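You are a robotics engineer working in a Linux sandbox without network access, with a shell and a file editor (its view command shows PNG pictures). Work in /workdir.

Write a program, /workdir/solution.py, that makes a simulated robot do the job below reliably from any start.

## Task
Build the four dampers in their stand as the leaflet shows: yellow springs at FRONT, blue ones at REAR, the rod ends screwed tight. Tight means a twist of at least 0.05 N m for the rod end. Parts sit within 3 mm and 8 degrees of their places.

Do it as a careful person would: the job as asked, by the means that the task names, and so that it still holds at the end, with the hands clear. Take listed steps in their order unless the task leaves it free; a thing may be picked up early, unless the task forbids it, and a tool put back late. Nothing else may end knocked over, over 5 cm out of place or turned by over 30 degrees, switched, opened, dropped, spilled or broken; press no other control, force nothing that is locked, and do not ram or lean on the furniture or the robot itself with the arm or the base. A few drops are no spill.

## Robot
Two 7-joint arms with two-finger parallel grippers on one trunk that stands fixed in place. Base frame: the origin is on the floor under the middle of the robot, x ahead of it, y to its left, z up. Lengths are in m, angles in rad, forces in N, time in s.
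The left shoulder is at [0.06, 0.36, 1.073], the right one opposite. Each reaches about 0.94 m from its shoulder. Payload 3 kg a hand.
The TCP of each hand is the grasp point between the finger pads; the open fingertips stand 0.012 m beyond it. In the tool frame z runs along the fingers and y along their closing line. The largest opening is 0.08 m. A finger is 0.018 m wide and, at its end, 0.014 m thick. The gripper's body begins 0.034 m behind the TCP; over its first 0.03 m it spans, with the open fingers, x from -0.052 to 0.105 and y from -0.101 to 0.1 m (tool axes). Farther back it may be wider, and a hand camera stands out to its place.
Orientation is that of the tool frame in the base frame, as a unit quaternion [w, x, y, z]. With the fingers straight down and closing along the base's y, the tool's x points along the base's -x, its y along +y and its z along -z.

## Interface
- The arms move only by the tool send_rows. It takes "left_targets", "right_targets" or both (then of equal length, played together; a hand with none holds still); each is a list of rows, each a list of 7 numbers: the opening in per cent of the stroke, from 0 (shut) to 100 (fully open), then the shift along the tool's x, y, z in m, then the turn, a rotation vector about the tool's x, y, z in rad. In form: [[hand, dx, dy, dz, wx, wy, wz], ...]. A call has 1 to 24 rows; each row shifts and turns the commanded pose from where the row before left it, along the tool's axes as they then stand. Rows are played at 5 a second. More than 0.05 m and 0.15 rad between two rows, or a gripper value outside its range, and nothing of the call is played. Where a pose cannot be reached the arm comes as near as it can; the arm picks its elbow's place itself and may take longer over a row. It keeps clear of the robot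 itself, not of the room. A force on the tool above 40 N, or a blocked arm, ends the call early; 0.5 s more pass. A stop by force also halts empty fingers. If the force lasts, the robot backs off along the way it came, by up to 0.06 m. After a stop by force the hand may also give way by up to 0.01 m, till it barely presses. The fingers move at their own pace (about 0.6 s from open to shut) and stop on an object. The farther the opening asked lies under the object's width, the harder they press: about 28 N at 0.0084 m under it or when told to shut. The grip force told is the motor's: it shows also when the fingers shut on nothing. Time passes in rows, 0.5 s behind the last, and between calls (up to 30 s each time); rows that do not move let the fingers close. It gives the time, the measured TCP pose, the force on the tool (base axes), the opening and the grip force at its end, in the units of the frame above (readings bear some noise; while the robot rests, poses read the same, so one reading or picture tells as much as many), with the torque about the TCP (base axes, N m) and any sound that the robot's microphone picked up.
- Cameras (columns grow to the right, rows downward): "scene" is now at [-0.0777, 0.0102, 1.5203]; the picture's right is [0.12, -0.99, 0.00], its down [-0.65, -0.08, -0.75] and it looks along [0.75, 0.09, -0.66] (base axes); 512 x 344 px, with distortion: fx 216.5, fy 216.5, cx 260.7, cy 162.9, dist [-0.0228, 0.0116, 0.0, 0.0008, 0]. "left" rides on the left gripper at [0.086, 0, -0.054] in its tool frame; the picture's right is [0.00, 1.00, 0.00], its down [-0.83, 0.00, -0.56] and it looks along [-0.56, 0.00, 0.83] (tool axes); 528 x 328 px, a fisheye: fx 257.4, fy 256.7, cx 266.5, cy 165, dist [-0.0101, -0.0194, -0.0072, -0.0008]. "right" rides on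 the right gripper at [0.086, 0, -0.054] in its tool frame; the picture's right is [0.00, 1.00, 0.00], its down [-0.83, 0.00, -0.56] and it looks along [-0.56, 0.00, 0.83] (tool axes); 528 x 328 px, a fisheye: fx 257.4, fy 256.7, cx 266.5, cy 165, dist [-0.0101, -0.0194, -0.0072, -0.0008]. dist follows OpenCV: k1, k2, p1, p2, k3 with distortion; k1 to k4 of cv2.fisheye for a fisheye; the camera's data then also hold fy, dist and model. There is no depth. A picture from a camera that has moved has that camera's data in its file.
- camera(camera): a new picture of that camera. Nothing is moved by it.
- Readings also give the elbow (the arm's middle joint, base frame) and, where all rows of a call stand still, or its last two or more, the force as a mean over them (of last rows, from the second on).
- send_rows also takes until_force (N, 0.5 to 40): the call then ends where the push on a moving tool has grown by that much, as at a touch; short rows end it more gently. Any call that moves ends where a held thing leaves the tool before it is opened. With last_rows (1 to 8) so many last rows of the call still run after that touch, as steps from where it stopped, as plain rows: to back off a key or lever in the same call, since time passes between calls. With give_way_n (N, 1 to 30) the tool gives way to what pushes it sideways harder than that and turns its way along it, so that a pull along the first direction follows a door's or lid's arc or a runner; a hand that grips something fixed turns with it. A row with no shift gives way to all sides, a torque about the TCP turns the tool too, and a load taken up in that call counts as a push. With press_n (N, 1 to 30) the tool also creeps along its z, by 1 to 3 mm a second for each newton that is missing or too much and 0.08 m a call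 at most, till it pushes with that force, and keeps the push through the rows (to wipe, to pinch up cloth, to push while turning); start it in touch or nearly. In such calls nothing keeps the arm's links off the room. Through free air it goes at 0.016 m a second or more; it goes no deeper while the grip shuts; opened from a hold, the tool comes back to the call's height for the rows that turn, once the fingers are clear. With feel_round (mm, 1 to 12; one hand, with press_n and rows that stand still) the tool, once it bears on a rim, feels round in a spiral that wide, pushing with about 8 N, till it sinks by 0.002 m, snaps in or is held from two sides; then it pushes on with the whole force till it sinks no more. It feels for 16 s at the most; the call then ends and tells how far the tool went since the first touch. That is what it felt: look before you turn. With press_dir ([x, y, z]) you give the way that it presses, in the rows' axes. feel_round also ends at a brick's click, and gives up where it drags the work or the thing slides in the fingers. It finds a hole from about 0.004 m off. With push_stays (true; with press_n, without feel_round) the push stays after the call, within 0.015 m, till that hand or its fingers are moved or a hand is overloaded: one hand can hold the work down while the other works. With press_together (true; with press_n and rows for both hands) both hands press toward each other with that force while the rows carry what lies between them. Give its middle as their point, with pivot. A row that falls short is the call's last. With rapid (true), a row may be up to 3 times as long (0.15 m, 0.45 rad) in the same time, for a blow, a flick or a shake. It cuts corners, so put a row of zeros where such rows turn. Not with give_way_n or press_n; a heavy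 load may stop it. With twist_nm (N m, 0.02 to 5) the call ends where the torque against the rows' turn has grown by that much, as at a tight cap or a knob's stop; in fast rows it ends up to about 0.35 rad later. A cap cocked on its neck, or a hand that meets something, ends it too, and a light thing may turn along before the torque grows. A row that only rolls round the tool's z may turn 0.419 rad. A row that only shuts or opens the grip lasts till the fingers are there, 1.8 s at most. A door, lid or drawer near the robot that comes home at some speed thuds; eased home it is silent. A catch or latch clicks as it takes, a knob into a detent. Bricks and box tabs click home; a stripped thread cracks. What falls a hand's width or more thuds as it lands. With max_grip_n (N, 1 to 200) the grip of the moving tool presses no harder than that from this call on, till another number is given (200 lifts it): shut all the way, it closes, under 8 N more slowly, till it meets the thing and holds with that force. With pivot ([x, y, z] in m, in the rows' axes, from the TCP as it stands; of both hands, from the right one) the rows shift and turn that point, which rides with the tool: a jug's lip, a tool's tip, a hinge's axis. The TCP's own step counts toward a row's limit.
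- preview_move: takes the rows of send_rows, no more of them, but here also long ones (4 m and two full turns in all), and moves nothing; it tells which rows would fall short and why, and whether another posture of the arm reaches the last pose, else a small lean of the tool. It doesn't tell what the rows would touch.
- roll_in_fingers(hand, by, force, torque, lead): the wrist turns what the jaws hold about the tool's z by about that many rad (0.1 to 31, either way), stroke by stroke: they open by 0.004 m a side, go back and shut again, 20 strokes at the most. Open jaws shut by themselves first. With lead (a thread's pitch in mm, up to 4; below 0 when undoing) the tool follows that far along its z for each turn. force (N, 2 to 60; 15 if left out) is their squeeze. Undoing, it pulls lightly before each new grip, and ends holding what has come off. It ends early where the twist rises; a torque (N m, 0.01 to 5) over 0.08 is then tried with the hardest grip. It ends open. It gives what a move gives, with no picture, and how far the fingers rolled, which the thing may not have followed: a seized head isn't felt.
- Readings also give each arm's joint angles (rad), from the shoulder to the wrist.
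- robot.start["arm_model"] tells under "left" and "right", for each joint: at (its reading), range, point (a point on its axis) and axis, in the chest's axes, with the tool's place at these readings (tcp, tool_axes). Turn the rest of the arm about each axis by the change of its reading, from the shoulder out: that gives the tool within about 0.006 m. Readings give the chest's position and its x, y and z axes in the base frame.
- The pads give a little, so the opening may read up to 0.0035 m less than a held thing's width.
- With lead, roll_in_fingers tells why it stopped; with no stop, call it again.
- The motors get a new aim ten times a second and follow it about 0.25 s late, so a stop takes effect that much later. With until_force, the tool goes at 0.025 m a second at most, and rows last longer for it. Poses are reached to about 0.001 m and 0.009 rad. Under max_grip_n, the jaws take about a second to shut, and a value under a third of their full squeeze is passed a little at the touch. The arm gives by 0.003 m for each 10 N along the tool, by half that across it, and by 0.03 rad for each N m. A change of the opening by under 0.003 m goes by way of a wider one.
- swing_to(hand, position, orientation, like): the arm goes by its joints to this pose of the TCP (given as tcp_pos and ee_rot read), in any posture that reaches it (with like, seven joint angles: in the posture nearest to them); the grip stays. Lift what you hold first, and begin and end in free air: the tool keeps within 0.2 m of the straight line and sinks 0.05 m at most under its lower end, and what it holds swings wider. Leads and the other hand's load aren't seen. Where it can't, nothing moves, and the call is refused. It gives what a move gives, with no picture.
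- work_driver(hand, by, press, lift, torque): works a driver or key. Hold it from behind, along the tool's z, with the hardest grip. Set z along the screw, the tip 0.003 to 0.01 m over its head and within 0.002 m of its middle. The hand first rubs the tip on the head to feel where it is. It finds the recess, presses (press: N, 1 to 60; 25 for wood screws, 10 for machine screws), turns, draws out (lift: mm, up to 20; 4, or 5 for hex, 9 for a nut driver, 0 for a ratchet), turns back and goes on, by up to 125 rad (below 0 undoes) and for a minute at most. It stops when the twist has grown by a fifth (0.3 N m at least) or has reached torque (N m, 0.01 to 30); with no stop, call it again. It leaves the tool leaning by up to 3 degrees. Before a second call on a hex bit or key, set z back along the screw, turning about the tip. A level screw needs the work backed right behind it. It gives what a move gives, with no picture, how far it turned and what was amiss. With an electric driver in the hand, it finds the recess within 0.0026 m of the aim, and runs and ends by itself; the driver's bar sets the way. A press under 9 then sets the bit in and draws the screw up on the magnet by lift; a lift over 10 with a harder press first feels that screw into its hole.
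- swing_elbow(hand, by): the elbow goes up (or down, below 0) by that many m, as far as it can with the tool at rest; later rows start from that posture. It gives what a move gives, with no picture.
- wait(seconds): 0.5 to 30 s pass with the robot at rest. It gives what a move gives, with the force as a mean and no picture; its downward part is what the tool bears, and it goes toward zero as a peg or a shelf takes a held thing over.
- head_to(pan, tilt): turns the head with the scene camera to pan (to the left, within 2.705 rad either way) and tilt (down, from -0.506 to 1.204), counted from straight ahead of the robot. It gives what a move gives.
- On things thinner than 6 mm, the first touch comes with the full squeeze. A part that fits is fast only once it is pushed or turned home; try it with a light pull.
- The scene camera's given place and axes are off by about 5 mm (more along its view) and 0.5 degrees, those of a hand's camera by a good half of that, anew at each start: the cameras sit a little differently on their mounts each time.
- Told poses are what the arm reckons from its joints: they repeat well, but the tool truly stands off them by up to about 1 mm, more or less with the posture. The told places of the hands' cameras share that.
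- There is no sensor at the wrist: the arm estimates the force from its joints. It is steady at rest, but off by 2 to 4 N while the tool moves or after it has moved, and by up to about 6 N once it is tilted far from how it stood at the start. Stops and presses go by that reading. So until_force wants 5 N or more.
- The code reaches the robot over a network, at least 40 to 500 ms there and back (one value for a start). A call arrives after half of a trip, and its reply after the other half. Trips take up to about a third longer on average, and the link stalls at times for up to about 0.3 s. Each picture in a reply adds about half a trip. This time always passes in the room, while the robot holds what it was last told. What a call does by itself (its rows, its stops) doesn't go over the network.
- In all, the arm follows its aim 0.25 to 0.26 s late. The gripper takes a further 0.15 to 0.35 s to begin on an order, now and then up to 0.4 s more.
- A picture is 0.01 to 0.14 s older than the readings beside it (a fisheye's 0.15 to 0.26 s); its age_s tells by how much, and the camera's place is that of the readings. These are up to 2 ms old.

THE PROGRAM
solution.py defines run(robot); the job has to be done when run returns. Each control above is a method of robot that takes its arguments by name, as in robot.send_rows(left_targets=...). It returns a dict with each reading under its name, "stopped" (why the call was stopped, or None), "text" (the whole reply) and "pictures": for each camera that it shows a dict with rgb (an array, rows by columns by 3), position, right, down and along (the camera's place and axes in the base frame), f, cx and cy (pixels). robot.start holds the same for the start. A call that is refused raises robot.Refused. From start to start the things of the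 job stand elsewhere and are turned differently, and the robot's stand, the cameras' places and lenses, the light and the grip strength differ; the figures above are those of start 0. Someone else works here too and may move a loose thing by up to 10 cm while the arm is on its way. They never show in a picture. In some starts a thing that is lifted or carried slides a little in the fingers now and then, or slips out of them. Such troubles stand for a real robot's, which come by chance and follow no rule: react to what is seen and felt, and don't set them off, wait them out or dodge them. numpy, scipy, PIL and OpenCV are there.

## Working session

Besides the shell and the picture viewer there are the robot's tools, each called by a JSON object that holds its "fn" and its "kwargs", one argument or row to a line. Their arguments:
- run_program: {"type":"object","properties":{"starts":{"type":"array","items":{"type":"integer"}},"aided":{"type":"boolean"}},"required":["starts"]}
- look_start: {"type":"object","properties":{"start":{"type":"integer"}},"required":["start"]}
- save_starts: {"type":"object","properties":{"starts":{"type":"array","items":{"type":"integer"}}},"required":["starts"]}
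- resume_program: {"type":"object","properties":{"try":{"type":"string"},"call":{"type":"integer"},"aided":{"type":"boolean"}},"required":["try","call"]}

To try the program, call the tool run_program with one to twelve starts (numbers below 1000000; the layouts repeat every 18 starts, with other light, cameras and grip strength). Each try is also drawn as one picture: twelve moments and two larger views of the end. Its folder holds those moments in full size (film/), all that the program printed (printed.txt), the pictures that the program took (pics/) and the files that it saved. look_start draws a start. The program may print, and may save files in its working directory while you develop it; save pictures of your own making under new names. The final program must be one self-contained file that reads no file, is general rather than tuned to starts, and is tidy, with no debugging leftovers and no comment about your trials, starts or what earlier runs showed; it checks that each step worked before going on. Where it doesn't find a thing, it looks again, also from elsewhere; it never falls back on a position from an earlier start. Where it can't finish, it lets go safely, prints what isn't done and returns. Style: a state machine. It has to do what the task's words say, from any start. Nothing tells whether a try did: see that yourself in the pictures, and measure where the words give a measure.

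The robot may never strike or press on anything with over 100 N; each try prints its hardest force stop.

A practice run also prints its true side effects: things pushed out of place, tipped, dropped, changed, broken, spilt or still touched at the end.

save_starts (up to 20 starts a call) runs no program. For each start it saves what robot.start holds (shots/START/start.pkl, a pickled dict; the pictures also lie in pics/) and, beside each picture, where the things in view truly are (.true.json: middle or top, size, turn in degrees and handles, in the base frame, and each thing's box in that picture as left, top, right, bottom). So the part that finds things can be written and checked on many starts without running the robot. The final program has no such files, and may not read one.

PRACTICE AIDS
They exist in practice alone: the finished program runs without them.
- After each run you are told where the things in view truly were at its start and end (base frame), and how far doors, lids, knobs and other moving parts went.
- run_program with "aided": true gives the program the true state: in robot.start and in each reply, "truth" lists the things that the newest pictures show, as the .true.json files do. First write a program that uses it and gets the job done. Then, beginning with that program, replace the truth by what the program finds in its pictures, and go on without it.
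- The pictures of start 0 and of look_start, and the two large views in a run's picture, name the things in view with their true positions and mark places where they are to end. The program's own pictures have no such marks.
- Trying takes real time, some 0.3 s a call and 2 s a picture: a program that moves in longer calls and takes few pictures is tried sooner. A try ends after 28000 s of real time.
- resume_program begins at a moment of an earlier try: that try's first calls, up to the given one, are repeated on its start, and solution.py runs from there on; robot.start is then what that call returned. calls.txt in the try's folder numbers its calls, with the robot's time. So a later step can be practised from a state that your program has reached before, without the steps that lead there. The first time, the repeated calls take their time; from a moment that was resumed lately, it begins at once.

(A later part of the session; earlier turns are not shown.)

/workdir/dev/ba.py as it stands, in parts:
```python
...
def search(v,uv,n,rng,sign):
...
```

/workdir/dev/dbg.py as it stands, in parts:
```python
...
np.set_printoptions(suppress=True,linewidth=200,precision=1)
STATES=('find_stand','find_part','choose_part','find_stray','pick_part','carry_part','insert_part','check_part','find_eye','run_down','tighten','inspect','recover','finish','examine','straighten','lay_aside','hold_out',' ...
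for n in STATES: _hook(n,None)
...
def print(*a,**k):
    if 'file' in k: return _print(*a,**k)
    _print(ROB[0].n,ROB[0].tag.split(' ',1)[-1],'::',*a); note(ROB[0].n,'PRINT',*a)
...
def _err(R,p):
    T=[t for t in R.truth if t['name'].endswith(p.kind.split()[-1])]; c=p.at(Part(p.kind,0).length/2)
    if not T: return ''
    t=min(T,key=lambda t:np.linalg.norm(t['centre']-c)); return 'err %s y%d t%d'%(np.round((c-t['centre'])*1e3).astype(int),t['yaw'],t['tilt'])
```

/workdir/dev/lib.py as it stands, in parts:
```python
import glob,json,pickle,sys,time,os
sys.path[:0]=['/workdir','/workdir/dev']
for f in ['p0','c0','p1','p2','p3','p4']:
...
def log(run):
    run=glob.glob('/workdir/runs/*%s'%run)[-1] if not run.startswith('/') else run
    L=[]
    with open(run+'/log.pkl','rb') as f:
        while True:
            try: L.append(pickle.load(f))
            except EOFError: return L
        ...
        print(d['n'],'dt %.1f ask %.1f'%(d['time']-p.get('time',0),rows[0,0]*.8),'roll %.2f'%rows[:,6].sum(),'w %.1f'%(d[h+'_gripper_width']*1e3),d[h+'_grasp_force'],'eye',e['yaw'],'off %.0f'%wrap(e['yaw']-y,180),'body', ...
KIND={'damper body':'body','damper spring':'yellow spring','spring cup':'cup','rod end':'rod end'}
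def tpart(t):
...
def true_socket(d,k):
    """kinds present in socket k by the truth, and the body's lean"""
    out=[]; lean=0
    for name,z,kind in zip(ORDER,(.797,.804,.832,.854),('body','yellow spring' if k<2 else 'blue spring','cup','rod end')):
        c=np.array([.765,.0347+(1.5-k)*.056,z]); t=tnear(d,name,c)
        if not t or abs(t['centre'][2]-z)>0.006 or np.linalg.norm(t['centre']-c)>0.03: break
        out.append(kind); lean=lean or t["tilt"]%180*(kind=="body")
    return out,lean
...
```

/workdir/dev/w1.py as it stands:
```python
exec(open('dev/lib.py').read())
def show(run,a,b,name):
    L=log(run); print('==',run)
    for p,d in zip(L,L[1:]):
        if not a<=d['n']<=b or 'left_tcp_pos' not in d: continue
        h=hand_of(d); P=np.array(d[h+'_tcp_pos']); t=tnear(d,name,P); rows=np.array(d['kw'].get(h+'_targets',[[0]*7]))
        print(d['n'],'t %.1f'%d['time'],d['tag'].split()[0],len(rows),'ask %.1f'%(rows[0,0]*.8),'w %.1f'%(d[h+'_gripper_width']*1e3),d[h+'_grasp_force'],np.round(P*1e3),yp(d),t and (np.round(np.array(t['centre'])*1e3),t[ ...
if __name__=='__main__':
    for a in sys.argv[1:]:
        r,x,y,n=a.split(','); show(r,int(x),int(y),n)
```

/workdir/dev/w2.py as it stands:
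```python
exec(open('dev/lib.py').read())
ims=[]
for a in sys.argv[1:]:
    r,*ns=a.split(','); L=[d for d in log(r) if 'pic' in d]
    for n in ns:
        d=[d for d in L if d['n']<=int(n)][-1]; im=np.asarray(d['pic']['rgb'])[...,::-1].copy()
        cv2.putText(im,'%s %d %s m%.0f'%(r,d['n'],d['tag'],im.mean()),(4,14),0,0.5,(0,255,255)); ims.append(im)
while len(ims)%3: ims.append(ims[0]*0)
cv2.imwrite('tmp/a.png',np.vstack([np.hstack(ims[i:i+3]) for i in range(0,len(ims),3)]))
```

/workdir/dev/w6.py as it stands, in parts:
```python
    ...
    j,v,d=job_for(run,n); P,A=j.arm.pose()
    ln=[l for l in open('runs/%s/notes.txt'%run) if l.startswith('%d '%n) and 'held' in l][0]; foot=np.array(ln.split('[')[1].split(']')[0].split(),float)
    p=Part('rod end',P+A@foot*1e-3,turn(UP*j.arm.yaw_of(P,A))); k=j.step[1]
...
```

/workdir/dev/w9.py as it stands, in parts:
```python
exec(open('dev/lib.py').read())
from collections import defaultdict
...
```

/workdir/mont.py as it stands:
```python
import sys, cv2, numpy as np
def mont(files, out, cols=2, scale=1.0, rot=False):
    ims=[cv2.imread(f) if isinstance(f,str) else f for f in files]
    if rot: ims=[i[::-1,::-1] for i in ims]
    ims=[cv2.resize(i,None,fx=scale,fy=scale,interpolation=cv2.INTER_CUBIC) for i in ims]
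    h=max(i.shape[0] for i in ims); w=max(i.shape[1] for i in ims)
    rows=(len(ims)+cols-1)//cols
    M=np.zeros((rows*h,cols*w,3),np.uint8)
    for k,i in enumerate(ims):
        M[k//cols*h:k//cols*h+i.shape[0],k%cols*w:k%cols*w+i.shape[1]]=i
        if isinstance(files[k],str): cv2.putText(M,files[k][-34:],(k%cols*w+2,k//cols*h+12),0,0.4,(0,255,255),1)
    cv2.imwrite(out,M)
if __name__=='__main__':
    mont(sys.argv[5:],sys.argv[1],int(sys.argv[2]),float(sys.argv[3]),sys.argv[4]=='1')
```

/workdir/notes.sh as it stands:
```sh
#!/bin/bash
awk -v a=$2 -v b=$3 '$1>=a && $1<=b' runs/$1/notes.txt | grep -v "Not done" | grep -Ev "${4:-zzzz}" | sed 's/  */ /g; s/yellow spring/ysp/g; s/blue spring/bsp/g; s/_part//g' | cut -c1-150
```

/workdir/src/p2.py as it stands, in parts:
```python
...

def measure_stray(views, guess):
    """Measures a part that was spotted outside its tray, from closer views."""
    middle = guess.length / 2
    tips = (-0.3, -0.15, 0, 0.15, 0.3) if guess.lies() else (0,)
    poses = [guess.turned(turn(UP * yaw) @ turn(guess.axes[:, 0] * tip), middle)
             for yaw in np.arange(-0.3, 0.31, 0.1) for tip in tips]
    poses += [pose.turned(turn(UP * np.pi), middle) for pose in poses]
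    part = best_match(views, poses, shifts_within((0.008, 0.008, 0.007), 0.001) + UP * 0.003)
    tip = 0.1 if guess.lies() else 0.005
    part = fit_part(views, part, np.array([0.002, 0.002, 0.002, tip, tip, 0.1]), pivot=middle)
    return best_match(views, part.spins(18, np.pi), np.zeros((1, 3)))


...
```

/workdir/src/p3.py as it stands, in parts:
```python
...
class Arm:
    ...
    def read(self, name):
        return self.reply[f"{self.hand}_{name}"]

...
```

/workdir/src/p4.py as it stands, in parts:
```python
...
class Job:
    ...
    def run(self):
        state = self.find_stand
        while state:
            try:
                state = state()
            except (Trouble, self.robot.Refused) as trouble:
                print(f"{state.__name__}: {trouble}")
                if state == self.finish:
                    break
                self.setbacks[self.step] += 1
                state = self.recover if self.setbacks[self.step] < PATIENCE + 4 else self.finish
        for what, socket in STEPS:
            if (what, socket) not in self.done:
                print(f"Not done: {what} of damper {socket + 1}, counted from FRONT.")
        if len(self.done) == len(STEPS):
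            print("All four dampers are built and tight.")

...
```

{"fn": "run_program", "kwargs": {
  "starts": [16,17,19,20,21,22],
  "aided": true
}}

```text
start 16: the program ran to its end; ended at 1963 s after 966 calls; force stops 0; side effects: none; picture: runs/047_start16/film.png
truly, at the start (base frame, m): damper body middle [0.823, 0.386, 0.793], turned -89.0 degrees; damper spring middle [0.625, 0.297, 0.778], turned -56.0 degrees; spring cup middle [0.669, -0.058, 0.758], turned -61.0 degrees; damper body middle [0.825, 0.342, 0.793], turned -89.0 degrees; damper spring middle [0.675, 0.224, 0.778], turned -56.0 degrees; spring cup middle [0.691, -0.097, 0.758], turned -61.0 degrees; damper body middle [0.826, 0.298, 0.793], turned -89.0 degrees; damper spring middle [0.699, 0.188, 0.778], turned -56.0 degrees; spring cup middle [0.712, -0.135, 0.758], turned -61.0 degrees; damper body middle [0.827, 0.254, 0.793], turned -89.0 degrees; damper spring middle [0.65, 0.261, 0.778], turned -56.0 degrees; spring cup middle [0.733, -0.174, 0.758], turned -61.0 degrees; rod end middle [0.631, -0.079, 0.765], turned -61.0 degrees; rod end middle [0.652, -0.118, 0.765], turned -61.0 degrees; rod end middle [0.673, -0.156, 0.765], turned -61.0 degrees; rod end middle [0.695, -0.195, 0.765], turned -61.0 degrees
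truly, at the end (base frame, m): damper body middle [0.765, -0.05, 0.797], turned -89.0 degrees; damper spring middle [0.625, 0.297, 0.778], turned -56.0 degrees; spring cup middle [0.669, -0.058, 0.758], turned -61.0 degrees; damper body middle [0.819, -0.029, 0.754], turned 53.0 degrees; damper spring middle [0.765, 0.062, 0.804], turned -50.0 degrees; spring cup middle [0.691, -0.097, 0.758], turned -61.0 degrees; damper body middle [0.765, 0.006, 0.797], turned -89.0 degrees; damper spring middle [0.765, -0.05, 0.804], turned -61.0 degrees; spring cup middle [0.712, -0.135, 0.758], turned -61.0 degrees; damper body middle [0.765, 0.062, 0.797], turned -90.0 degrees; damper spring middle [0.765, 0.006, 0.804], turned -54.0 degrees; spring cup middle [0.733, -0.174, 0.758], turned -61.0 degrees; rod end middle [0.631, -0.079, 0.765], turned -61.0 degrees; rod end middle [0.652, -0.118, 0.765], turned -61.0 degrees; rod end middle [0.673, -0.156, 0.765], turned -61.0 degrees; rod end middle [0.695, -0.195, 0.765], turned -61.0 degrees

start 17: the program ran to its end; ended at 935 s after 491 calls; force stops 0; side effects: none; picture: runs/047_start17/film.png
truly, at the start (base frame, m): damper body middle [0.812, 0.399, 0.793], turned -66.0 degrees; damper spring middle [0.65, 0.326, 0.778], turned -62.0 degrees; spring cup middle [0.809, -0.14, 0.758], turned -95.0 degrees; damper body middle [0.83, 0.359, 0.793], turned -66.0 degrees; damper spring middle [0.692, 0.249, 0.778], turned -62.0 degrees; spring cup middle [0.806, -0.184, 0.758], turned -95.0 degrees; damper body middle [0.848, 0.319, 0.793], turned -66.0 degrees; damper spring middle [0.712, 0.21, 0.778], turned -62.0 degrees; spring cup middle [0.802, -0.227, 0.758], turned -95.0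 degrees; damper body middle [0.866, 0.279, 0.793], turned -66.0 degrees; damper spring middle [0.671, 0.287, 0.778], turned -62.0 degrees; spring cup middle [0.798, -0.271, 0.758], turned -95.0 degrees; rod end middle [0.766, -0.136, 0.765], turned -95.0 degrees; rod end middle [0.762, -0.18, 0.765], turned -95.0 degrees; rod end middle [0.758, -0.224, 0.765], turned -95.0 degrees; rod end middle [0.755, -0.268, 0.765], turned -95.0 degrees
truly, at the end (base frame, m): damper body middle [0.765, -0.049, 0.797], turned -90.0 degrees; damper spring middle [0.78, 0.102, 0.804], turned -9.0 degrees; spring cup middle [0.809, -0.14, 0.758], turned -95.0 degrees; damper body middle [0.765, 0.006, 0.797], turned -90.0 degrees; damper spring middle [0.765, 0.061, 0.804], turned -144.0 degrees; spring cup middle [0.806, -0.184, 0.758], turned -95.0 degrees; damper body middle [0.765, 0.062, 0.797], turned -89.0 degrees; damper spring middle [0.765, 0.006, 0.804], turned -69.0 degrees; spring cup middle [0.802, -0.227, 0.758], turned -95.0 degrees; damper body middle [0.778, 0.105, 0.799], turned -95.0 degrees; damper spring middle [0.765, -0.05, 0.804], turned -80.0 degrees; spring cup middle [0.798, -0.271, 0.758], turned -95.0 degrees; rod end middle [0.766, -0.136, 0.765], turned -95.0 degrees; rod end middle [0.762, -0.18, 0.765], turned -95.0 degrees; rod end middle [0.758, -0.224, 0.765], turned -95.0 degrees; rod end middle [0.755, -0.268, 0.765], turned -95.0 degrees

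start 19: the program ran to its end; ended at 910 s after 450 calls; force stops 0; side effects: sk body2 is still touched; picture: runs/047_start19/film.png
truly, at the start (base frame, m): damper body middle [0.837, 0.321, 0.793], turned -98.0 degrees; damper spring middle [0.734, 0.309, 0.778], turned -126.0 degrees; spring cup middle [0.824, -0.196, 0.758], turned -72.0 degrees; damper body middle [0.831, 0.277, 0.793], turned -98.0 degrees; damper spring middle [0.682, 0.237, 0.778], turned -126.0 degrees; spring cup middle [0.837, -0.238, 0.758], turned -72.0 degrees; damper body middle [0.825, 0.234, 0.793], turned -98.0 degrees; damper spring middle [0.656, 0.202, 0.778], turned -126.0 degrees; spring cup middle [0.851, -0.28, 0.758], turned -72.0 degrees; damper body middle [0.82, 0.19, 0.793], turned -98.0 degrees; damper spring middle [0.708, 0.273, 0.778], turned -126.0 degrees; spring cup middle [0.864, -0.322, 0.758], turned -72.0 degrees; rod end middle [0.782, -0.209, 0.765], turned -72.0 degrees; rod end middle [0.795, -0.251, 0.765], turned -72.0 degrees; rod end middle [0.809, -0.293, 0.765], turned -72.0 degrees; rod end middle [0.822, -0.335, 0.765], turned -72.0 degrees
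truly, at the end (base frame, m): damper body middle [0.765, -0.05, 0.797], turned -90.0 degrees; damper spring middle [0.734, 0.309, 0.778], turned -126.0 degrees; spring cup middle [0.824, -0.196, 0.758], turned -72.0 degrees; damper body middle [0.765, 0.006, 0.797], turned -90.0 degrees; damper spring middle [0.682, 0.237, 0.778], turned -126.0 degrees; spring cup middle [0.837, -0.238, 0.758], turned -72.0 degrees; damper body middle [0.649, 0.032, 0.977], turned 4.0 degrees; damper spring middle [0.656, 0.202, 0.778], turned -126.0 degrees; spring cup middle [0.851, -0.28, 0.758], turned -72.0 degrees; damper body middle [0.765, 0.062, 0.797], turned -89.0 degrees; damper spring middle [0.708, 0.273, 0.778], turned -126.0 degrees; spring cup middle [0.864, -0.322, 0.758], turned -72.0 degrees; rod end middle [0.782, -0.209, 0.765], turned -72.0 degrees; rod end middle [0.795, -0.251, 0.765], turned -72.0 degrees; rod end middle [0.809, -0.293, 0.765], turned -72.0 degrees; rod end middle [0.822, -0.335, 0.765], turned -72.0 degrees

start 20: the program ran to its end; ended at 835 s after 456 calls; force stops 0; side effects: none; picture: runs/047_start20/film.png
truly, at the start (base frame, m): damper body middle [0.833, 0.368, 0.793], turned -69.0 degrees; damper spring middle [0.664, 0.403, 0.778], turned -73.0 degrees; spring cup middle [0.66, -0.11, 0.758], turned -75.0 degrees; damper body middle [0.849, 0.327, 0.793], turned -69.0 degrees; damper spring middle [0.69, 0.318, 0.778], turned -73.0 degrees; spring cup middle [0.672, -0.153, 0.758], turned -75.0 degrees; damper body middle [0.864, 0.286, 0.793], turned -69.0 degrees; damper spring middle [0.703, 0.276, 0.778], turned -73.0 degrees; spring cup middle [0.684, -0.195, 0.758], turned -75.0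 degrees; damper body middle [0.88, 0.245, 0.793], turned -69.0 degrees; damper spring middle [0.677, 0.36, 0.778], turned -73.0 degrees; spring cup middle [0.695, -0.238, 0.758], turned -75.0 degrees; rod end middle [0.618, -0.122, 0.765], turned -75.0 degrees; rod end middle [0.629, -0.164, 0.765], turned -75.0 degrees; rod end middle [0.641, -0.207, 0.765], turned -75.0 degrees; rod end middle [0.653, -0.249, 0.765], turned -75.0 degrees
truly, at the end (base frame, m): damper body middle [0.765, -0.049, 0.797], turned -91.0 degrees; damper spring middle [0.766, 0.062, 0.804], turned -50.0 degrees; spring cup middle [0.66, -0.11, 0.758], turned -75.0 degrees; damper body middle [0.765, 0.007, 0.797], turned -90.0 degrees; damper spring middle [0.69, 0.318, 0.778], turned -73.0 degrees; spring cup middle [0.672, -0.153, 0.758], turned -75.0 degrees; damper body middle [0.765, 0.063, 0.797], turned -90.0 degrees; damper spring middle [0.765, 0.006, 0.804], turned -57.0 degrees; spring cup middle [0.684, -0.195, 0.758], turned -75.0 degrees; damper body middle [0.949, 0.096, 0.751], turned -26.0 degrees; damper spring middle [0.765, -0.049, 0.804], turned 10.0 degrees; spring cup middle [0.695, -0.238, 0.758], turned -75.0 degrees; rod end middle [0.618, -0.122, 0.765], turned -75.0 degrees; rod end middle [0.629, -0.164, 0.765], turned -75.0 degrees; rod end middle [0.641, -0.207, 0.765], turned -75.0 degrees; rod end middle [0.653, -0.249, 0.765], turned -75.0 degrees

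start 21: the program ran to its end; ended at 479 s after 232 calls; force stops 0; side effects: sk body2 is still touched; picture: runs/047_start21/film.png
truly, at the start (base frame, m): damper body middle [0.811, 0.395, 0.793], turned -107.0 degrees; damper spring middle [0.684, 0.266, 0.778], turned -86.0 degrees; spring cup middle [0.72, -0.173, 0.758], turned -108.0 degrees; damper body middle [0.798, 0.353, 0.793], turned -107.0 degrees; damper spring middle [0.69, 0.178, 0.778], turned -86.0 degrees; spring cup middle [0.707, -0.214, 0.758], turned -108.0 degrees; damper body middle [0.785, 0.311, 0.793], turned -107.0 degrees; damper spring middle [0.693, 0.134, 0.778], turned -86.0 degrees; spring cup middle [0.693, -0.256, 0.758], turned -108.0 degrees; damper body middle [0.771, 0.269, 0.793], turned -107.0 degrees; damper spring middle [0.687, 0.222, 0.778], turned -86.0 degrees; spring cup middle [0.679, -0.298, 0.758], turned -108.0 degrees; rod end middle [0.679, -0.159, 0.765], turned -108.0 degrees; rod end middle [0.665, -0.201, 0.765], turned -108.0 degrees; rod end middle [0.651, -0.242, 0.765], turned -108.0 degrees; rod end middle [0.637, -0.284, 0.765], turned -108.0 degrees
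truly, at the end (base frame, m): damper body middle [0.765, -0.049, 0.797], turned -90.0 degrees; damper spring middle [0.677, 0.268, 0.778], turned -99.0 degrees; spring cup middle [0.72, -0.173, 0.758], turned -108.0 degrees; damper body middle [0.765, 0.007, 0.797], turned -90.0 degrees; damper spring middle [0.62, 0.18, 0.759], turned -86.0 degrees; spring cup middle [0.707, -0.214, 0.758], turned -108.0 degrees; damper body middle [0.65, 0.031, 0.978], turned -34.0 degrees; damper spring middle [0.613, 0.137, 0.758], turned -87.0 degrees; spring cup middle [0.693, -0.256, 0.758], turned -108.0 degrees; damper body middle [0.765, 0.063, 0.797], turned -90.0 degrees; damper spring middle [0.67, 0.224, 0.778], turned -97.0 degrees; spring cup middle [0.679, -0.298, 0.758], turned -108.0 degrees; rod end middle [0.679, -0.159, 0.765], turned -108.0 degrees; rod end middle [0.665, -0.201, 0.765], turned -108.0 degrees; rod end middle [0.651, -0.242, 0.765], turned -108.0 degrees; rod end middle [0.637, -0.284, 0.765], turned -108.0 degrees

start 22: the program ran to its end; ended at 532 s after 277 calls; force stops 0; side effects: sk body0 is still touched; picture: runs/047_start22/film.png
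truly, at the start (base frame, m): damper body middle [0.768, 0.419, 0.793], turned -61.0 degrees; damper spring middle [0.66, 0.296, 0.778], turned -93.0 degrees; spring cup middle [0.662, -0.172, 0.758], turned -63.0 degrees; damper body middle [0.789, 0.381, 0.793], turned -61.0 degrees; damper spring middle [0.655, 0.208, 0.778], turned -93.0 degrees; spring cup middle [0.682, -0.211, 0.758], turned -63.0 degrees; damper body middle [0.811, 0.342, 0.793], turned -61.0 degrees; damper spring middle [0.653, 0.164, 0.778], turned -93.0 degrees; spring cup middle [0.702, -0.25, 0.758], turned -63.0 degrees; damper body middle [0.832, 0.304, 0.793], turned -61.0 degrees; damper spring middle [0.658, 0.252, 0.778], turned -93.0 degrees; spring cup middle [0.723, -0.289, 0.758], turned -63.0 degrees; rod end middle [0.623, -0.192, 0.765], turned -63.0 degrees; rod end middle [0.643, -0.231, 0.765], turned -63.0 degrees; rod end middle [0.663, -0.27, 0.765], turned -63.0 degrees; rod end middle [0.684, -0.309, 0.765], turned -63.0 degrees
truly, at the end (base frame, m): damper body middle [0.65, 0.032, 0.975], turned -46.0 degrees; damper spring middle [0.66, 0.296, 0.778], turned -93.0 degrees; spring cup middle [0.662, -0.172, 0.758], turned -63.0 degrees; damper body middle [0.789, 0.381, 0.793], turned -61.0 degrees; damper spring middle [0.655, 0.208, 0.778], turned -93.0 degrees; spring cup middle [0.682, -0.211, 0.758], turned -63.0 degrees; damper body middle [0.811, 0.342, 0.793], turned -61.0 degrees; damper spring middle [0.653, 0.164, 0.778], turned -93.0 degrees; spring cup middle [0.702, -0.25, 0.758], turned -63.0 degrees; damper body middle [0.832, 0.304, 0.793], turned -61.0 degrees; damper spring middle [0.658, 0.252, 0.778], turned -93.0 degrees; spring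 cup middle [0.723, -0.289, 0.758], turned -63.0 degrees; rod end middle [0.623, -0.192, 0.765], turned -63.0 degrees; rod end middle [0.643, -0.231, 0.765], turned -63.0 degrees; rod end middle [0.663, -0.27, 0.765], turned -63.0 degrees; rod end middle [0.684, -0.309, 0.765], turned -63.0 degrees
```

```bash
cd /workdir; cat > dev/story.py <<'E'
# short story of a run: prints, stray plans, and where dropped things came to rest
exec(open('dev/lib.py').read())
import re
for run in sys.argv[1:]:
    for R in sorted(glob.glob('runs/%s*'%run)):
        L=log('/workdir/'+R); ev=[]; print('==',R)
        for l in open(R+'/notes.txt'):
            n=int(l.split()[0]); l=re.sub(' +',' ',l.strip()).replace('yellow spring','ysp').replace('blue spring','bsp').replace('_part','')
            if 'Not done' in l: continue
            if 'DROPPED' in l or 'slipped' in l:
                nm='body' if 'body' in [d for d in L if d['n']==n][0]['tag'] else {'spring':'damper spring'}.get(*[[d for d in L if d['n']==n][0]['tag'].split()[-2]]*2)
                old=[t['centre'] for d in L if d['n']<n-6 for t in d['truth'] if nm in t['name'] and t['centre'][2]<.81]
                new=[t for d in L if n+1<d['n']<n+16 for t in d['truth'] if nm in t['name'] and cdist([t['centre']],old).min()>.004]
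                l+=' -> '+('%s y%d t%d'%(np.round(np.array(new[-1]['centre'])*1e3).astype(int),new[-1]['yaw'],new[-1]['tilt']) if new else 'tray')
            if 'PRINT' in l or 'find_stray' in l and 'GRASP' in l or 'measure_stray' in l and re.search(r'err \[ ?-?\d +-?\d ',l): print(l.replace('PRINT ','').replace('find_stray ','').replace('measure_stray fit','ms')[:135])
E
python3 dev/story.py 047
```

```text
== runs/047_start16
76 carry: DROPPED at [766. 6. 842.] -> [740  46 763] y-5 t116
102 body 2 ms body m 0.75 [765.6 76.9 788.5] yaw -129 lean 120 err [ 0 -1 1] y-5 t116
102 body 2 GRASP hold_out left [765.6 76.9 788.5] cost 5.9 open 28 -128/11 -89/89 [650. 61.7 940.2] w 80.0
108 pick: the left hand did not get to [0.7 0.1 0.8]
134 body 2 ms body m 0.68 [767.7 76.5 784.9] yaw -130 lean 118 err [ 0 -2 0] y-6 t116
134 body 2 GRASP hold_out left [767.7 76.5 784.9] cost 5.6 open 28 -130/11 -89/89 [650. 60.2 938.9] w 80.0
219 insert: the body does not go in
254 body 2 ms body m 0.69 [659.4 37.2 755.8] yaw -33 lean 94 err [ 0 -1 0] y-126 t94
254 body 2 GRASP hold_out right [659.4 37.2 755.8] cost 1.6 open 28 -32/0 90/89 [650. 34.3 930.1] w 79.7
287 carry: the body slipped out of the fingers -> [819 -29 754] y53 t105
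312 body 1 ms body m 0.68 [777.6 -9.8 767.1] yaw -27 lean 105 err [ 0 -1 0] y53 t105
312 body 1 GRASP lay_aside right [777.6 -9.8 767.1] cost 74.9 open 34 -9/17 0/17 [605.8 -71.3 767. ] w 80.0
319 pick: the right hand did not get to [ 0.8 -0. 0.8]
347 body 1 ms body m 0.64 [777.6 -9.8 767.1] yaw -27 lean 105 err [ 0 -2 0] y53 t105
347 body 1 GRASP lay_aside right [777.6 -9.8 767.1] cost 76.4 open 34 -9/17 0/17 [605.8 -71.3 767. ] w 80.0
354 pick: the right hand did not get to [ 0.8 -0. 0.8]
390 body 1 ms body m 0.73 [777.4 -9. 767.3] yaw -27 lean 106 err [ 0 -1 0] y53 t105
390 body 1 GRASP lay_aside right [777.4 -9. 767.3] cost 76.1 open 34 -9/17 0/17 [605.8 -71.3 767.5] w 80.0
395 pick: the right hand did not get to [ 0.8 -0. 0.8]
423 body 1 ms body m 0.63 [777.6 -9.4 767.7] yaw -27 lean 106 err [ 0 -1 1] y53 t105
423 body 1 GRASP lay_aside right [777.6 -9.4 767.7] cost 82.2 open 34 -9/17 0/17 [605.9 -71.3 767.7] w 80.0
430 pick: the right hand did not get to [ 0.8 -0. 0.8]
458 body 0 ms body m 0.64 [777.5 -9.7 767.5] yaw -27 lean 106 err [ 0 -1 1] y53 t105
458 body 0 GRASP lay_aside right [777.5 -9.7 767.5] cost 80.4 open 34 -9/17 0/17 [605.9 -71.3 767.7] w 80.0
465 pick: the right hand did not get to [ 0.8 -0. 0.8]
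493 body 0 ms body m 0.64 [777.2 -9.5 767.7] yaw -27 lean 105 err [ 0 -1 1] y53 t105
493 body 0 GRASP lay_aside right [777.2 -9.5 767.7] cost 82.9 open 34 -9/17 0/17 [605.8 -71.3 767.1] w 80.0
500 pick: the right hand did not get to [ 0.8 -0. 0.8]
536 body 0 ms body m 0.69 [777.5 -8.9 766.7] yaw -26 lean 105 err [ 0 -1 0] y53 t105
536 body 0 GRASP lay_aside right [777.5 -8.9 766.7] cost 70.3 open 34 -9/17 0/17 [605.7 -71.3 766.9] w 79.8
541 pick: the right hand did not get to [ 0.8 -0. 0.8]
569 body 0 ms body m 0.42 [779. -17.2 756.6] yaw -9 lean 87 err [7 4 5] y53 t105
583 body 0 ms body m 0.74 [777.7 -9. 767.3] yaw -26 lean 106 err [0 0 0] y53 t105
583 body 0 GRASP lay_aside right [777.7 -9. 767.3] cost 67.8 open 34 -9/17 0/17 [605.9 -71.4 768. ] w 79.9
588 pick: the right hand did not get to [ 0.8 -0. 0.8]
616 body 2 ms body m 0.64 [777.8 -9.6 765.9] yaw -27 lean 105 err [ 0 -1 -1] y53 t105
616 body 2 GRASP lay_aside right [777.8 -9.6 765.9] cost 71.0 open 34 -9/17 0/17 [605.7 -71.3 766.7] w 80.0
623 pick: the right hand did not get to [ 0.8 -0. 0.8]
691 carry: DROPPED at [827. 253. 840.] -> tray
751 body 0 ms body m 0.74 [777.3 -9. 767.9] yaw -27 lean 106 err [ 0 -1 1] y53 t105
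751 body 0 GRASP lay_aside right [777.3 -9. 767.9] cost 77.4 open 34 -9/17 0/17 [605.8 -71.3 767.4] w 80.0
756 pick: the right hand did not get to [ 0.8 -0. 0.8]
798 body 0 ms body m 0.70 [777. -9.2 767.8] yaw -26 lean 106 err [-1 -1 1] y53 t105
798 body 0 GRASP lay_aside right [777. -9.2 767.8] cost 77.0 open 34 -9/17 0/17 [605.8 -71.3 767.5] w 80.0
803 pick: the right hand did not get to [ 0.8 -0. 0.8]
850 carry: DROPPED at [725. 36. 826.] -> [694 100 766] y-58 t0
880 bsp 3 ms bsp m 1.00 [693.9 99.3 741.3] yaw -162 lean 0 err [ 0 -1 1] y-58 t0
880 bsp 3 GRASP carry left [693.9 99.3 741.3] cost 0.5 open 34 -11/11 -10/11 [764.8 -50.4 778. ] w 79.7
891 carry: DROPPED at [721. 2. 814.] -> [676  54 766] y-59 t0
921 bsp 3 ms bsp m 1.00 [676.1 52.6 740.8] yaw 11 lean 0 err [ 0 -1 0] y-59 t0
921 bsp 3 GRASP carry left [676.1 52.6 740.8] cost 0.6 open 34 -9/11 -10/11 [764.8 -50.4 778. ] w 80.0
== runs/047_start17
97 carry: DROPPED at [838. 358. 842.] -> [822 377 766] y-176 t93
123 body 1 ms body m 0.62 [842.3 333. 765.8] yaw 114 lean 91 err [ 1 0 -1] y-176 t93
123 body 1 GRASP lay_aside left [842.3 333. 765.8] cost 4.6 open 34 97/0 0/0 [604.1 -99.2 752.9] w 79.5
163 body 1 ms body m 0.60 [602. -86.9 757.4] yaw -0 lean 98 err [-2 -1 0] y59 t97
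163 body 1 GRASP hold_out right [602. -86.9 757.4] cost 0.4 open 28 0/0 89/89 [650. 31.7 930.4] w 79.9
239 carry: DROPPED at [714. 144. 823.] -> [631 235 752] y-122 t90
262 pick: the fingers did not get the ysp
288 ysp 1 ms ysp m 0.98 [609.2 249.1 750.7] yaw -31 lean 88 err [ 0 1 -1] y-122 t90
288 ysp 1 GRASP lay_aside left [609.2 249.1 750.7] cost 65.0 open 62 -121/-40 180/-40 [650. -59.4 750.9] w 79.9
326 ysp 1 ms ysp m 0.97 [ 659.2 -116. 753.7] yaw -80 lean 88 err [-1 -1 2] y-169 t90
326 ysp 1 GRASP hold_out right [ 668.3 -166.4 753.7] cost 1.9 open 34 100/11 89/89 [650. 36.3 955.5] w 79.9
375 carry: DROPPED at [766. 119. 917.] -> [780 102 804] y-9 t25
388 pick: the left hand did not get to [0.8 0.1 0.8]
401 pick: the left hand did not get to [0.8 0.1 0.8]
414 pick: the left hand did not get to [0.8 0.1 0.8]
427 pick: the left hand did not get to [0.8 0.1 0.8]
440 pick: the left hand did not get to [0.8 0.1 0.8]
491 All four dampers are built and tight.
== runs/047_start19
100 carry: DROPPED at [765. 62. 856.] -> [838  45 751] y-85 t102
126 body 1 ms body m 0.76 [790.2 42.8 761.9] yaw 3 lean 103 err [-1 0 1] y-85 t102
126 body 1 GRASP hold_out left [790.2 42.8 761.9] cost 9.8 open 28 3/17 -89/89 [650. 45.9 932.5] w 79.5
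214 insert: the body does not go in
252 body 1 ms body m 0.52 [650.4 30.6 756. ] yaw -3 lean 97 err [-1 -1 -2] y-90 t94
252 body 1 GRASP hold_out left [650.4 30.6 756. ] cost 1.6 open 28 -3/0 -90/89 [650. 37.1 930.3] w 79.8
255 pick: the body is no longer where it was
281 body 1 ms body m 0.56 [649.6 30.1 756. ] yaw -0 lean 95 err [-2 1 0] y-90 t94
281 body 1 GRASP hold_out right [649.6 30.1 756. ] cost 0.7 open 28 0/0 89/89 [650. 34.1 930.2] w 79.5
336 carry: DROPPED at [764. 119. 841.] -> [714 138 754] y-71 t105
362 body 0 ms body m 0.73 [753.2 161.1 767.4] yaw -151 lean 105 err [-1 1 1] y-71 t105
362 body 0 GRASP lay_aside left [753.2 161.1 767.4] cost 4.8 open 61 -22/-5 -139/-5 [ 651.4 -131.3 766.8] w 80.1
407 body 0 ms body m 0.67 [ 632.7 -129.2 757.7] yaw 44 lean 98 err [0 1 0] y133 t97
407 body 0 GRASP hold_out left [ 632.7 -129.2 757.7] cost 2.5 open 28 44/0 -90/89 [650. 38.7 930.4] w 80.1
434 STOP stopped in row 8 (left hand): the arm was blocked (forearm on something outside)
434 take_over: the left hand did not get to [0.6 0.2 1. ]
436 STOP stopped in row 3 (left hand): the arm was blocked (forearm on something outside)
436 recover: the left hand did not get to [0.6 0.2 1. ]
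438 STOP stopped in row 2 (left hand): the arm was blocked (forearm on something outside)
438 recover: the left hand did not get to [0.6 0.2 1. ]
440 STOP stopped in row 2 (left hand): the arm was blocked (forearm on something outside)
440 recover: the left hand did not get to [0.6 0.2 1. ]
442 STOP stopped in row 2 (left hand): the arm was blocked (forearm on something outside)
442 recover: the left hand did not get to [0.6 0.2 1. ]
444 STOP stopped in row 2 (left hand): the arm was blocked (forearm on something outside)
444 recover: the left hand did not get to [0.6 0.2 1. ]
446 STOP stopped in row 2 (left hand): the arm was blocked (forearm on something outside)
446 recover: the left hand did not get to [0.6 0.2 1. ]
448 STOP stopped in row 2 (left hand): the arm was blocked (forearm on something outside)
448 recover: the left hand did not get to [0.6 0.2 1. ]
450 STOP stopped in row 2 (left hand): the arm was blocked (forearm on something outside)
450 finish: the left hand did not get to [0.6 0.2 1. ]
== runs/047_start20
95 carry: DROPPED at [793. 132. 842.] -> [784 160 757] y-35 t81
121 body 1 ms body m 0.73 [809.6 198. 748.6] yaw -123 lean 79 err [ 0 -1 0] y-35 t81
121 body 1 GRASP hold_out left [809.6 198. 748.6] cost 9.7 open 28 -123/5 -89/85 [650. 29.3 928.9] w 80.0
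174 carry: DROPPED at [777. 132. 844.] -> [949  96 751] y-26 t97
202 choose: no body is seen that a hand can get at
231 choose: no body is seen that a hand can get at
260 choose: no body is seen that a hand can get at
289 choose: no body is seen that a hand can get at
318 choose: no body is seen that a hand can get at
360 carry: DROPPED at [640. 349. 824.] -> [662 215 752] y-76 t90
390 bsp 3 ms bsp m 0.85 [636.6 207.2 755.4] yaw 15 lean 94 err [-1 -1 2] y-76 t90
390 bsp 3 GRASP hold_out left [685.9 220.6 755.4] cost 0.9 open 34 15/0 89/-89 [650. 35.9 956. ] w 80.0
== runs/047_start21
121 carry: DROPPED at [771. 176. 840.] -> [738 185 751] y-22 t94
147 body 0 ms body m 0.59 [756.4 229.4 756.8] yaw -114 lean 95 err [-1 1 1] y-22 t94
147 body 0 GRASP lay_aside left [756.4 229.4 756.8] cost 26.6 open 61 14/-11 -139/-11 [ 651.4 -132.8 754.4] w 80.1
189 body 0 ms body m 0.70 [ 617.5 -115.8 756.5] yaw 39 lean 97 err [-1 -1 1] y133 t97
189 body 0 GRASP hold_out left [ 617.5 -115.8 756.5] cost 2.9 open 28 38/0 -90/89 [650. 37.3 930.3] w 80.1
216 STOP stopped in row 7 (left hand): the arm was blocked (forearm on something outside)
216 take_over: the left hand did not get to [0.7 0.2 1. ]
218 STOP stopped in row 2 (left hand): the arm was blocked (forearm on something outside)
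218 recover: the left hand did not get to [0.6 0.2 1. ]
220 STOP stopped in row 3 (left hand): the arm was blocked (forearm on something outside)
220 recover: the left hand did not get to [0.6 0.2 1. ]
222 STOP stopped in row 2 (left hand): the arm was blocked (forearm on something outside)
222 recover: the left hand did not get to [0.6 0.2 1. ]
224 STOP stopped in row 2 (left hand): the arm was blocked (forearm on something outside)
224 recover: the left hand did not get to [0.6 0.2 1. ]
226 STOP stopped in row 2 (left hand): the arm was blocked (forearm on something outside)
226 recover: the left hand did not get to [0.6 0.2 1. ]
228 STOP stopped in row 2 (left hand): the arm was blocked (forearm on something outside)
228 recover: the left hand did not get to [0.6 0.2 1. ]
230 STOP stopped in row 2 (left hand): the arm was blocked (forearm on something outside)
230 recover: the left hand did not get to [0.6 0.2 1. ]
232 STOP stopped in row 2 (left hand): the arm was blocked (forearm on something outside)
232 finish: the left hand did not get to [0.6 0.2 1. ]
== runs/047_start22
52 carry: the body slipped out of the fingers -> tray
80 carry: DROPPED at [754. 456. 842.] -> [726 516 751] y40 t97
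110 body 3 ms body m 0.81 [751.6 474.9 755.6] yaw 121 lean 96 err [ 1 0 -1] y40 t97
110 body 3 GRASP lay_aside left [751.6 474.9 755.6] cost 2.8 open 34 103/0 0/0 [604.4 -99.1 755.5] w 79.6
147 body 3 ms body m 0.48 [599.7 -86.7 756.2] yaw 1 lean 99 err [ 0 0 -1] y-80 t97
147 body 3 GRASP hold_out left [599.7 -86.7 756.2] cost 0.8 open 28 0/0 -89/89 [650. 37.7 930.5] w 79.9
160 STOP stopped in row 20 (left hand): the held thing left the tool
161 hold_out: the body slipped out of the fingers -> [608 200 753] y139 t89
190 body 2 ms body m 0.78 [577. 163.2 752.5] yaw 51 lean 88 err [-1 0 1] y139 t89
190 body 2 GRASP lay_aside right [577. 163.2 752.5] cost 22.6 open 34 33/28 40/28 [ 624.1 -125.4 751.1] w 79.6
232 body 2 ms body m 0.48 [ 618.4 -110.5 754. ] yaw 41 lean 97 err [ 0 -1 -3] y137 t97
232 body 2 GRASP hold_out left [ 618.4 -110.5 754. ] cost 1.1 open 28 40/0 -89/89 [650. 35.5 930.3] w 79.9
259 STOP stopped in row 8 (left hand): the arm was blocked (forearm on something outside)
259 take_over: the left hand did not get to [0.7 0.2 1. ]
261 STOP stopped in row 3 (left hand): the arm was blocked (forearm on something outside)
261 recover: the left hand did not get to [0.6 0.2 1. ]
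263 STOP stopped in row 2 (left hand): the arm was blocked (forearm on something outside)
263 recover: the left hand did not get to [0.6 0.2 1. ]
265 STOP stopped in row 2 (left hand): the arm was blocked (forearm on something outside)
265 recover: the left hand did not get to [0.6 0.2 1. ]
267 STOP stopped in row 2 (left hand): the arm was blocked (forearm on something outside)
267 recover: the left hand did not get to [0.6 0.2 1. ]
269 STOP stopped in row 2 (left hand): the arm was blocked (forearm on something outside)
269 recover: the left hand did not get to [0.6 0.2 1. ]
271 STOP stopped in row 2 (left hand): the arm was blocked (forearm on something outside)
271 recover: the left hand did not get to [0.6 0.2 1. ]
273 STOP stopped in row 2 (left hand): the arm was blocked (forearm on something outside)
273 recover: the left hand did not get to [0.6 0.2 1. ]
275 STOP stopped in row 2 (left hand): the arm was blocked (forearm on something outside)
275 recover: the left hand did not get to [0.6 0.2 1. ]
277 STOP stopped in row 2 (left hand): the arm was blocked (forearm on something outside)
277 finish: the left hand did not get to [0.6 0.2 1. ]
```

```bash
cd /workdir && ./notes.sh 047_start16 134 182 "next_seat"; ./notes.sh 047_start16 254 288;  ./notes.sh 047_start19 126 172; python3 dev/w1.py 047_start16,274,287,body; python3 dev/w2.py 047_start16,148,268 047_start19,142,296 047_start17,178 047_start20,136
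```

```text
134 find_stray body 2 measure_stray fit body m 0.68 [767.7 76.5 784.9] yaw -130 lean 118 err [ 0 -2 0] y-6 t116
134 find_stray body 2 GRASP hold_out left [767.7 76.5 784.9] cost 5.6 open 28 -130/11 -89/89 [650. 60.2 938.9] w 80.0
137 pick body 2 pick fit body m 0.72 [768.4 78.4 784.9] yaw -131 lean 118 err [0 0 0] y-6 t116
141 pick body 2 GRASP hold_out left [768.4 78.4 784.9] cost 5.6 open 28 -130/11 -89/89 [650. 60.2 938.9] w 17.3
146 hold_out body 2 measure_lug fit body m 0.64 [650.8 59.7 937.1] yaw 100 lean 38 err [ 0 -1 -1] y-51 t37
152 take_over body 2 take_over fit body m 0.47 [649.4 58.9 938.2] yaw 99 lean 38 err [-1 -1 0] y-51 t37
157 take_over body 2 GRASP hold_out right [649.4 58.9 938.2] cost 2.6 open 28 -27/0 -30/17 [764.9 5.6 749. ] w 16.7
166 insert body 2 find_in_fingers fit body m 0.77 [764.6 6.1 790.1] yaw 90 lean 0 err [0 0 1] y-64 t1
166 insert body 2 held [20.8 0. 65.1] lean 0.2 err [0 0 1] y-64 t1
168 insert body 2 high 8.2
170 insert body 2 find_in_fingers fit body m 0.67 [766.2 5.1 780.8] yaw 90 lean 1 err [0 0 0] y-67 t2
170 insert body 2 held [19.9 -0.6 64.8] lean 0.8 err [0 0 0] y-67 t2
172 insert body 2 high 10.0
174 insert body 2 find_in_fingers fit body m 0.68 [764.8 5.7 779.9] yaw 98 lean 2 err [ 0 0 -1] y-58 t4
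174 insert body 2 held [20.8 -2.7 64.9] lean 1.9 err [ 0 0 -1] y-58 t4
176 insert body 2 high 8.6
178 insert body 2 find_in_fingers fit body m 0.49 [765.7 6.5 780.2] yaw 82 lean 2 err [ 0 -1 -1] y-74 t5
178 insert body 2 held [19.7 -2.9 65.1] lean 1.7 err [ 0 -1 -1] y-74 t5
180 insert body 2 high 9.5
182 insert body 2 find_in_fingers fit body m 0.63 [765.2 7.4 779.5] yaw 106 lean 1 err [ 0 -1 -2] y-49 t6
182 insert body 2 held [20.4 -2.7 65. ] lean 0.8 err [ 0 -1 -2] y-49 t6
254 find_stray body 2 measure_stray fit body m 0.69 [659.4 37.2 755.8] yaw -33 lean 94 err [ 0 -1 0] y-126 t94
254 find_stray body 2 GRASP hold_out right [659.4 37.2 755.8] cost 1.6 open 28 -32/0 90/89 [650. 34.3 930.1] w 79.7
259 pick body 2 pick fit body m 0.51 [659. 38.1 755.8] yaw -33 lean 94 err [-1 0 0] y-126 t94
264 pick body 2 GRASP hold_out right [659. 38.1 755.8] cost 1.6 open 28 -32/0 90/89 [650. 34.3 930.1] w 16.8
269 hold_out body 2 measure_lug fit body m 0.65 [649.3 35.2 932.3] yaw 45 lean 4 err [-2 0 1] y46 t4
275 take_over body 2 take_over fit body m 0.48 [650.4 34.7 932. ] yaw 45 lean 3 err [0 0 1] y46 t4
280 take_over body 2 GRASP hold_out left [650.4 34.7 932. ] cost 1.0 open 28 5/10 49/11 [764.8 6.2 749.1] w 16.6
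287 PRINT carry: the body slipped out of the fingers
126 find_stray body 1 measure_stray fit body m 0.76 [790.2 42.8 761.9] yaw 3 lean 103 err [-1 0 1] y-85 t102
126 find_stray body 1 GRASP hold_out left [790.2 42.8 761.9] cost 9.8 open 28 3/17 -89/89 [650. 45.9 932.5] w 79.5
129 pick body 1 pick fit body m 0.46 [790.6 43.1 761.8] yaw 4 lean 103 err [-1 1 0] y-85 t102
133 pick body 1 GRASP hold_out left [790.6 43.1 761.8] cost 9.8 open 28 3/17 -89/89 [650. 45.9 932.5] w 16.8
138 hold_out body 1 measure_lug fit body m 0.29 [650.4 45.8 936.6] yaw 33 lean 30 err [ 1 -1 5] y171 t30
144 take_over body 1 take_over fit body m 0.48 [651.2 48.5 931.9] yaw 33 lean 30 err [1 2 1] y171 t30
149 take_over body 1 GRASP hold_out right [651.2 48.5 931.9] cost 1.4 open 28 -56/-6 0/17 [764.4 62.9 749. ] w 16.8
158 insert body 1 find_in_fingers fit body m 0.73 [764.8 63.1 792.2] yaw 90 lean 0 err [-1 0 2] y-138 t1
158 insert body 1 held [19.3 -0. 63.1] lean 0.3 err [-1 0 2] y-138 t1
160 insert body 1 high 13.1
162 insert body 1 find_in_fingers fit body m 0.70 [766.2 61.9 779.7] yaw 90 lean 1 err [0 1 0] y-138 t2
162 insert body 1 held [19.5 -0.5 64.9] lean 0.9 err [0 1 0] y-138 t2
164 insert body 1 high 10.4
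166 insert body 1 find_in_fingers fit body m 0.58 [765.4 63.6 779.4] yaw 98 lean 1 err [-1 0 -1] y-129 t4
166 insert body 1 held [20.8 -0.7 65. ] lean 0.7 err [-1 0 -1] y-129 t4
168 insert body 1 high 9.7
170 insert body 1 find_in_fingers fit body m 0.62 [767.1 62.5 780.2] yaw 82 lean 1 err [ 1 0 -1] y-145 t7
170 insert body 1 held [19.7 -1.1 65. ] lean 1.0 err [ 1 0 -1] y-145 t7
172 insert body 1 high 10.1
== 047_start16
274 t 561.5 take_over 8 ask 28.0 w 27.6 0.2 [ 650.   46. 1087.] -45/3 (array([651.,  38., 979.]), 46.0, 4)  
276 t 564.8 take_over 9 ask 28.0 w 27.6 0.1 [ 651.   45. 1086.] 4/10 (array([651.,  38., 979.]), 46.0, 4)  
277 t 566.9 take_over 7 ask 28.0 w 27.6 0.0 [ 651.   41. 1029.] 4/10 (array([651.,  38., 979.]), 46.0, 4)  
278 t 569.1 take_over 7 ask 28.0 w 27.6 0.0 [ 651.   38. 1000.] 4/10 (array([651.,  38., 979.]), 46.0, 4)  
279 t 570.2 take_over 2 ask 28.0 w 27.6 0.1 [ 651.   38. 1000.] 4/10 (array([651.,  38., 979.]), 46.0, 4)  
280 t 573.0 take_over 8 ask 9.0 w 16.6 16.8 [ 651.   38. 1000.] 4/10 (array([651.,  38., 979.]), 46.0, 3)  
281 t 575.7 take_over 8 ask 28.0 w 27.8 0.1 [651.  34. 970.] 89/89 (array([651.,  38., 979.]), 46.0, 3)  
282 t 579.2 take_over 14 ask 28.0 w 27.8 0.1 [650. -85. 970.] 89/89 (array([651.,  37., 979.]), 46.0, 3)  
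283 t 584.1 take_over 20 ask 28.0 w 27.8 0.0 [ 501. -450.  999.] 0/5 (array([651.,  38., 979.]), 46.0, 3)  
284 t 587.3 take_over 1 ask 0.0 w 27.8 0.0 [ 500. -450. 1000.] 0/5 (array([651.,  38., 979.]), 46.0, 3)  
285 t 589.0 carry_part 5 ask 9.0 w 16.6 15.9 [ 651.   38. 1030.] 4/10 (array([ 651.,   38., 1009.]), 46.0, 3)  
286 t 590.7 carry_part 2 ask 9.0 w 16.6 16.3 [ 651.   38. 1030.] 4/10 (array([ 651.,   38., 1009.]), 46.0, 3)  
287 t 593.1 carry_part 8 ask 9.0 w 9.2 0.1 [ 763.    7. 1029.] 48/10 (array([765., -65., 799.]), -90.0, 21)  
```

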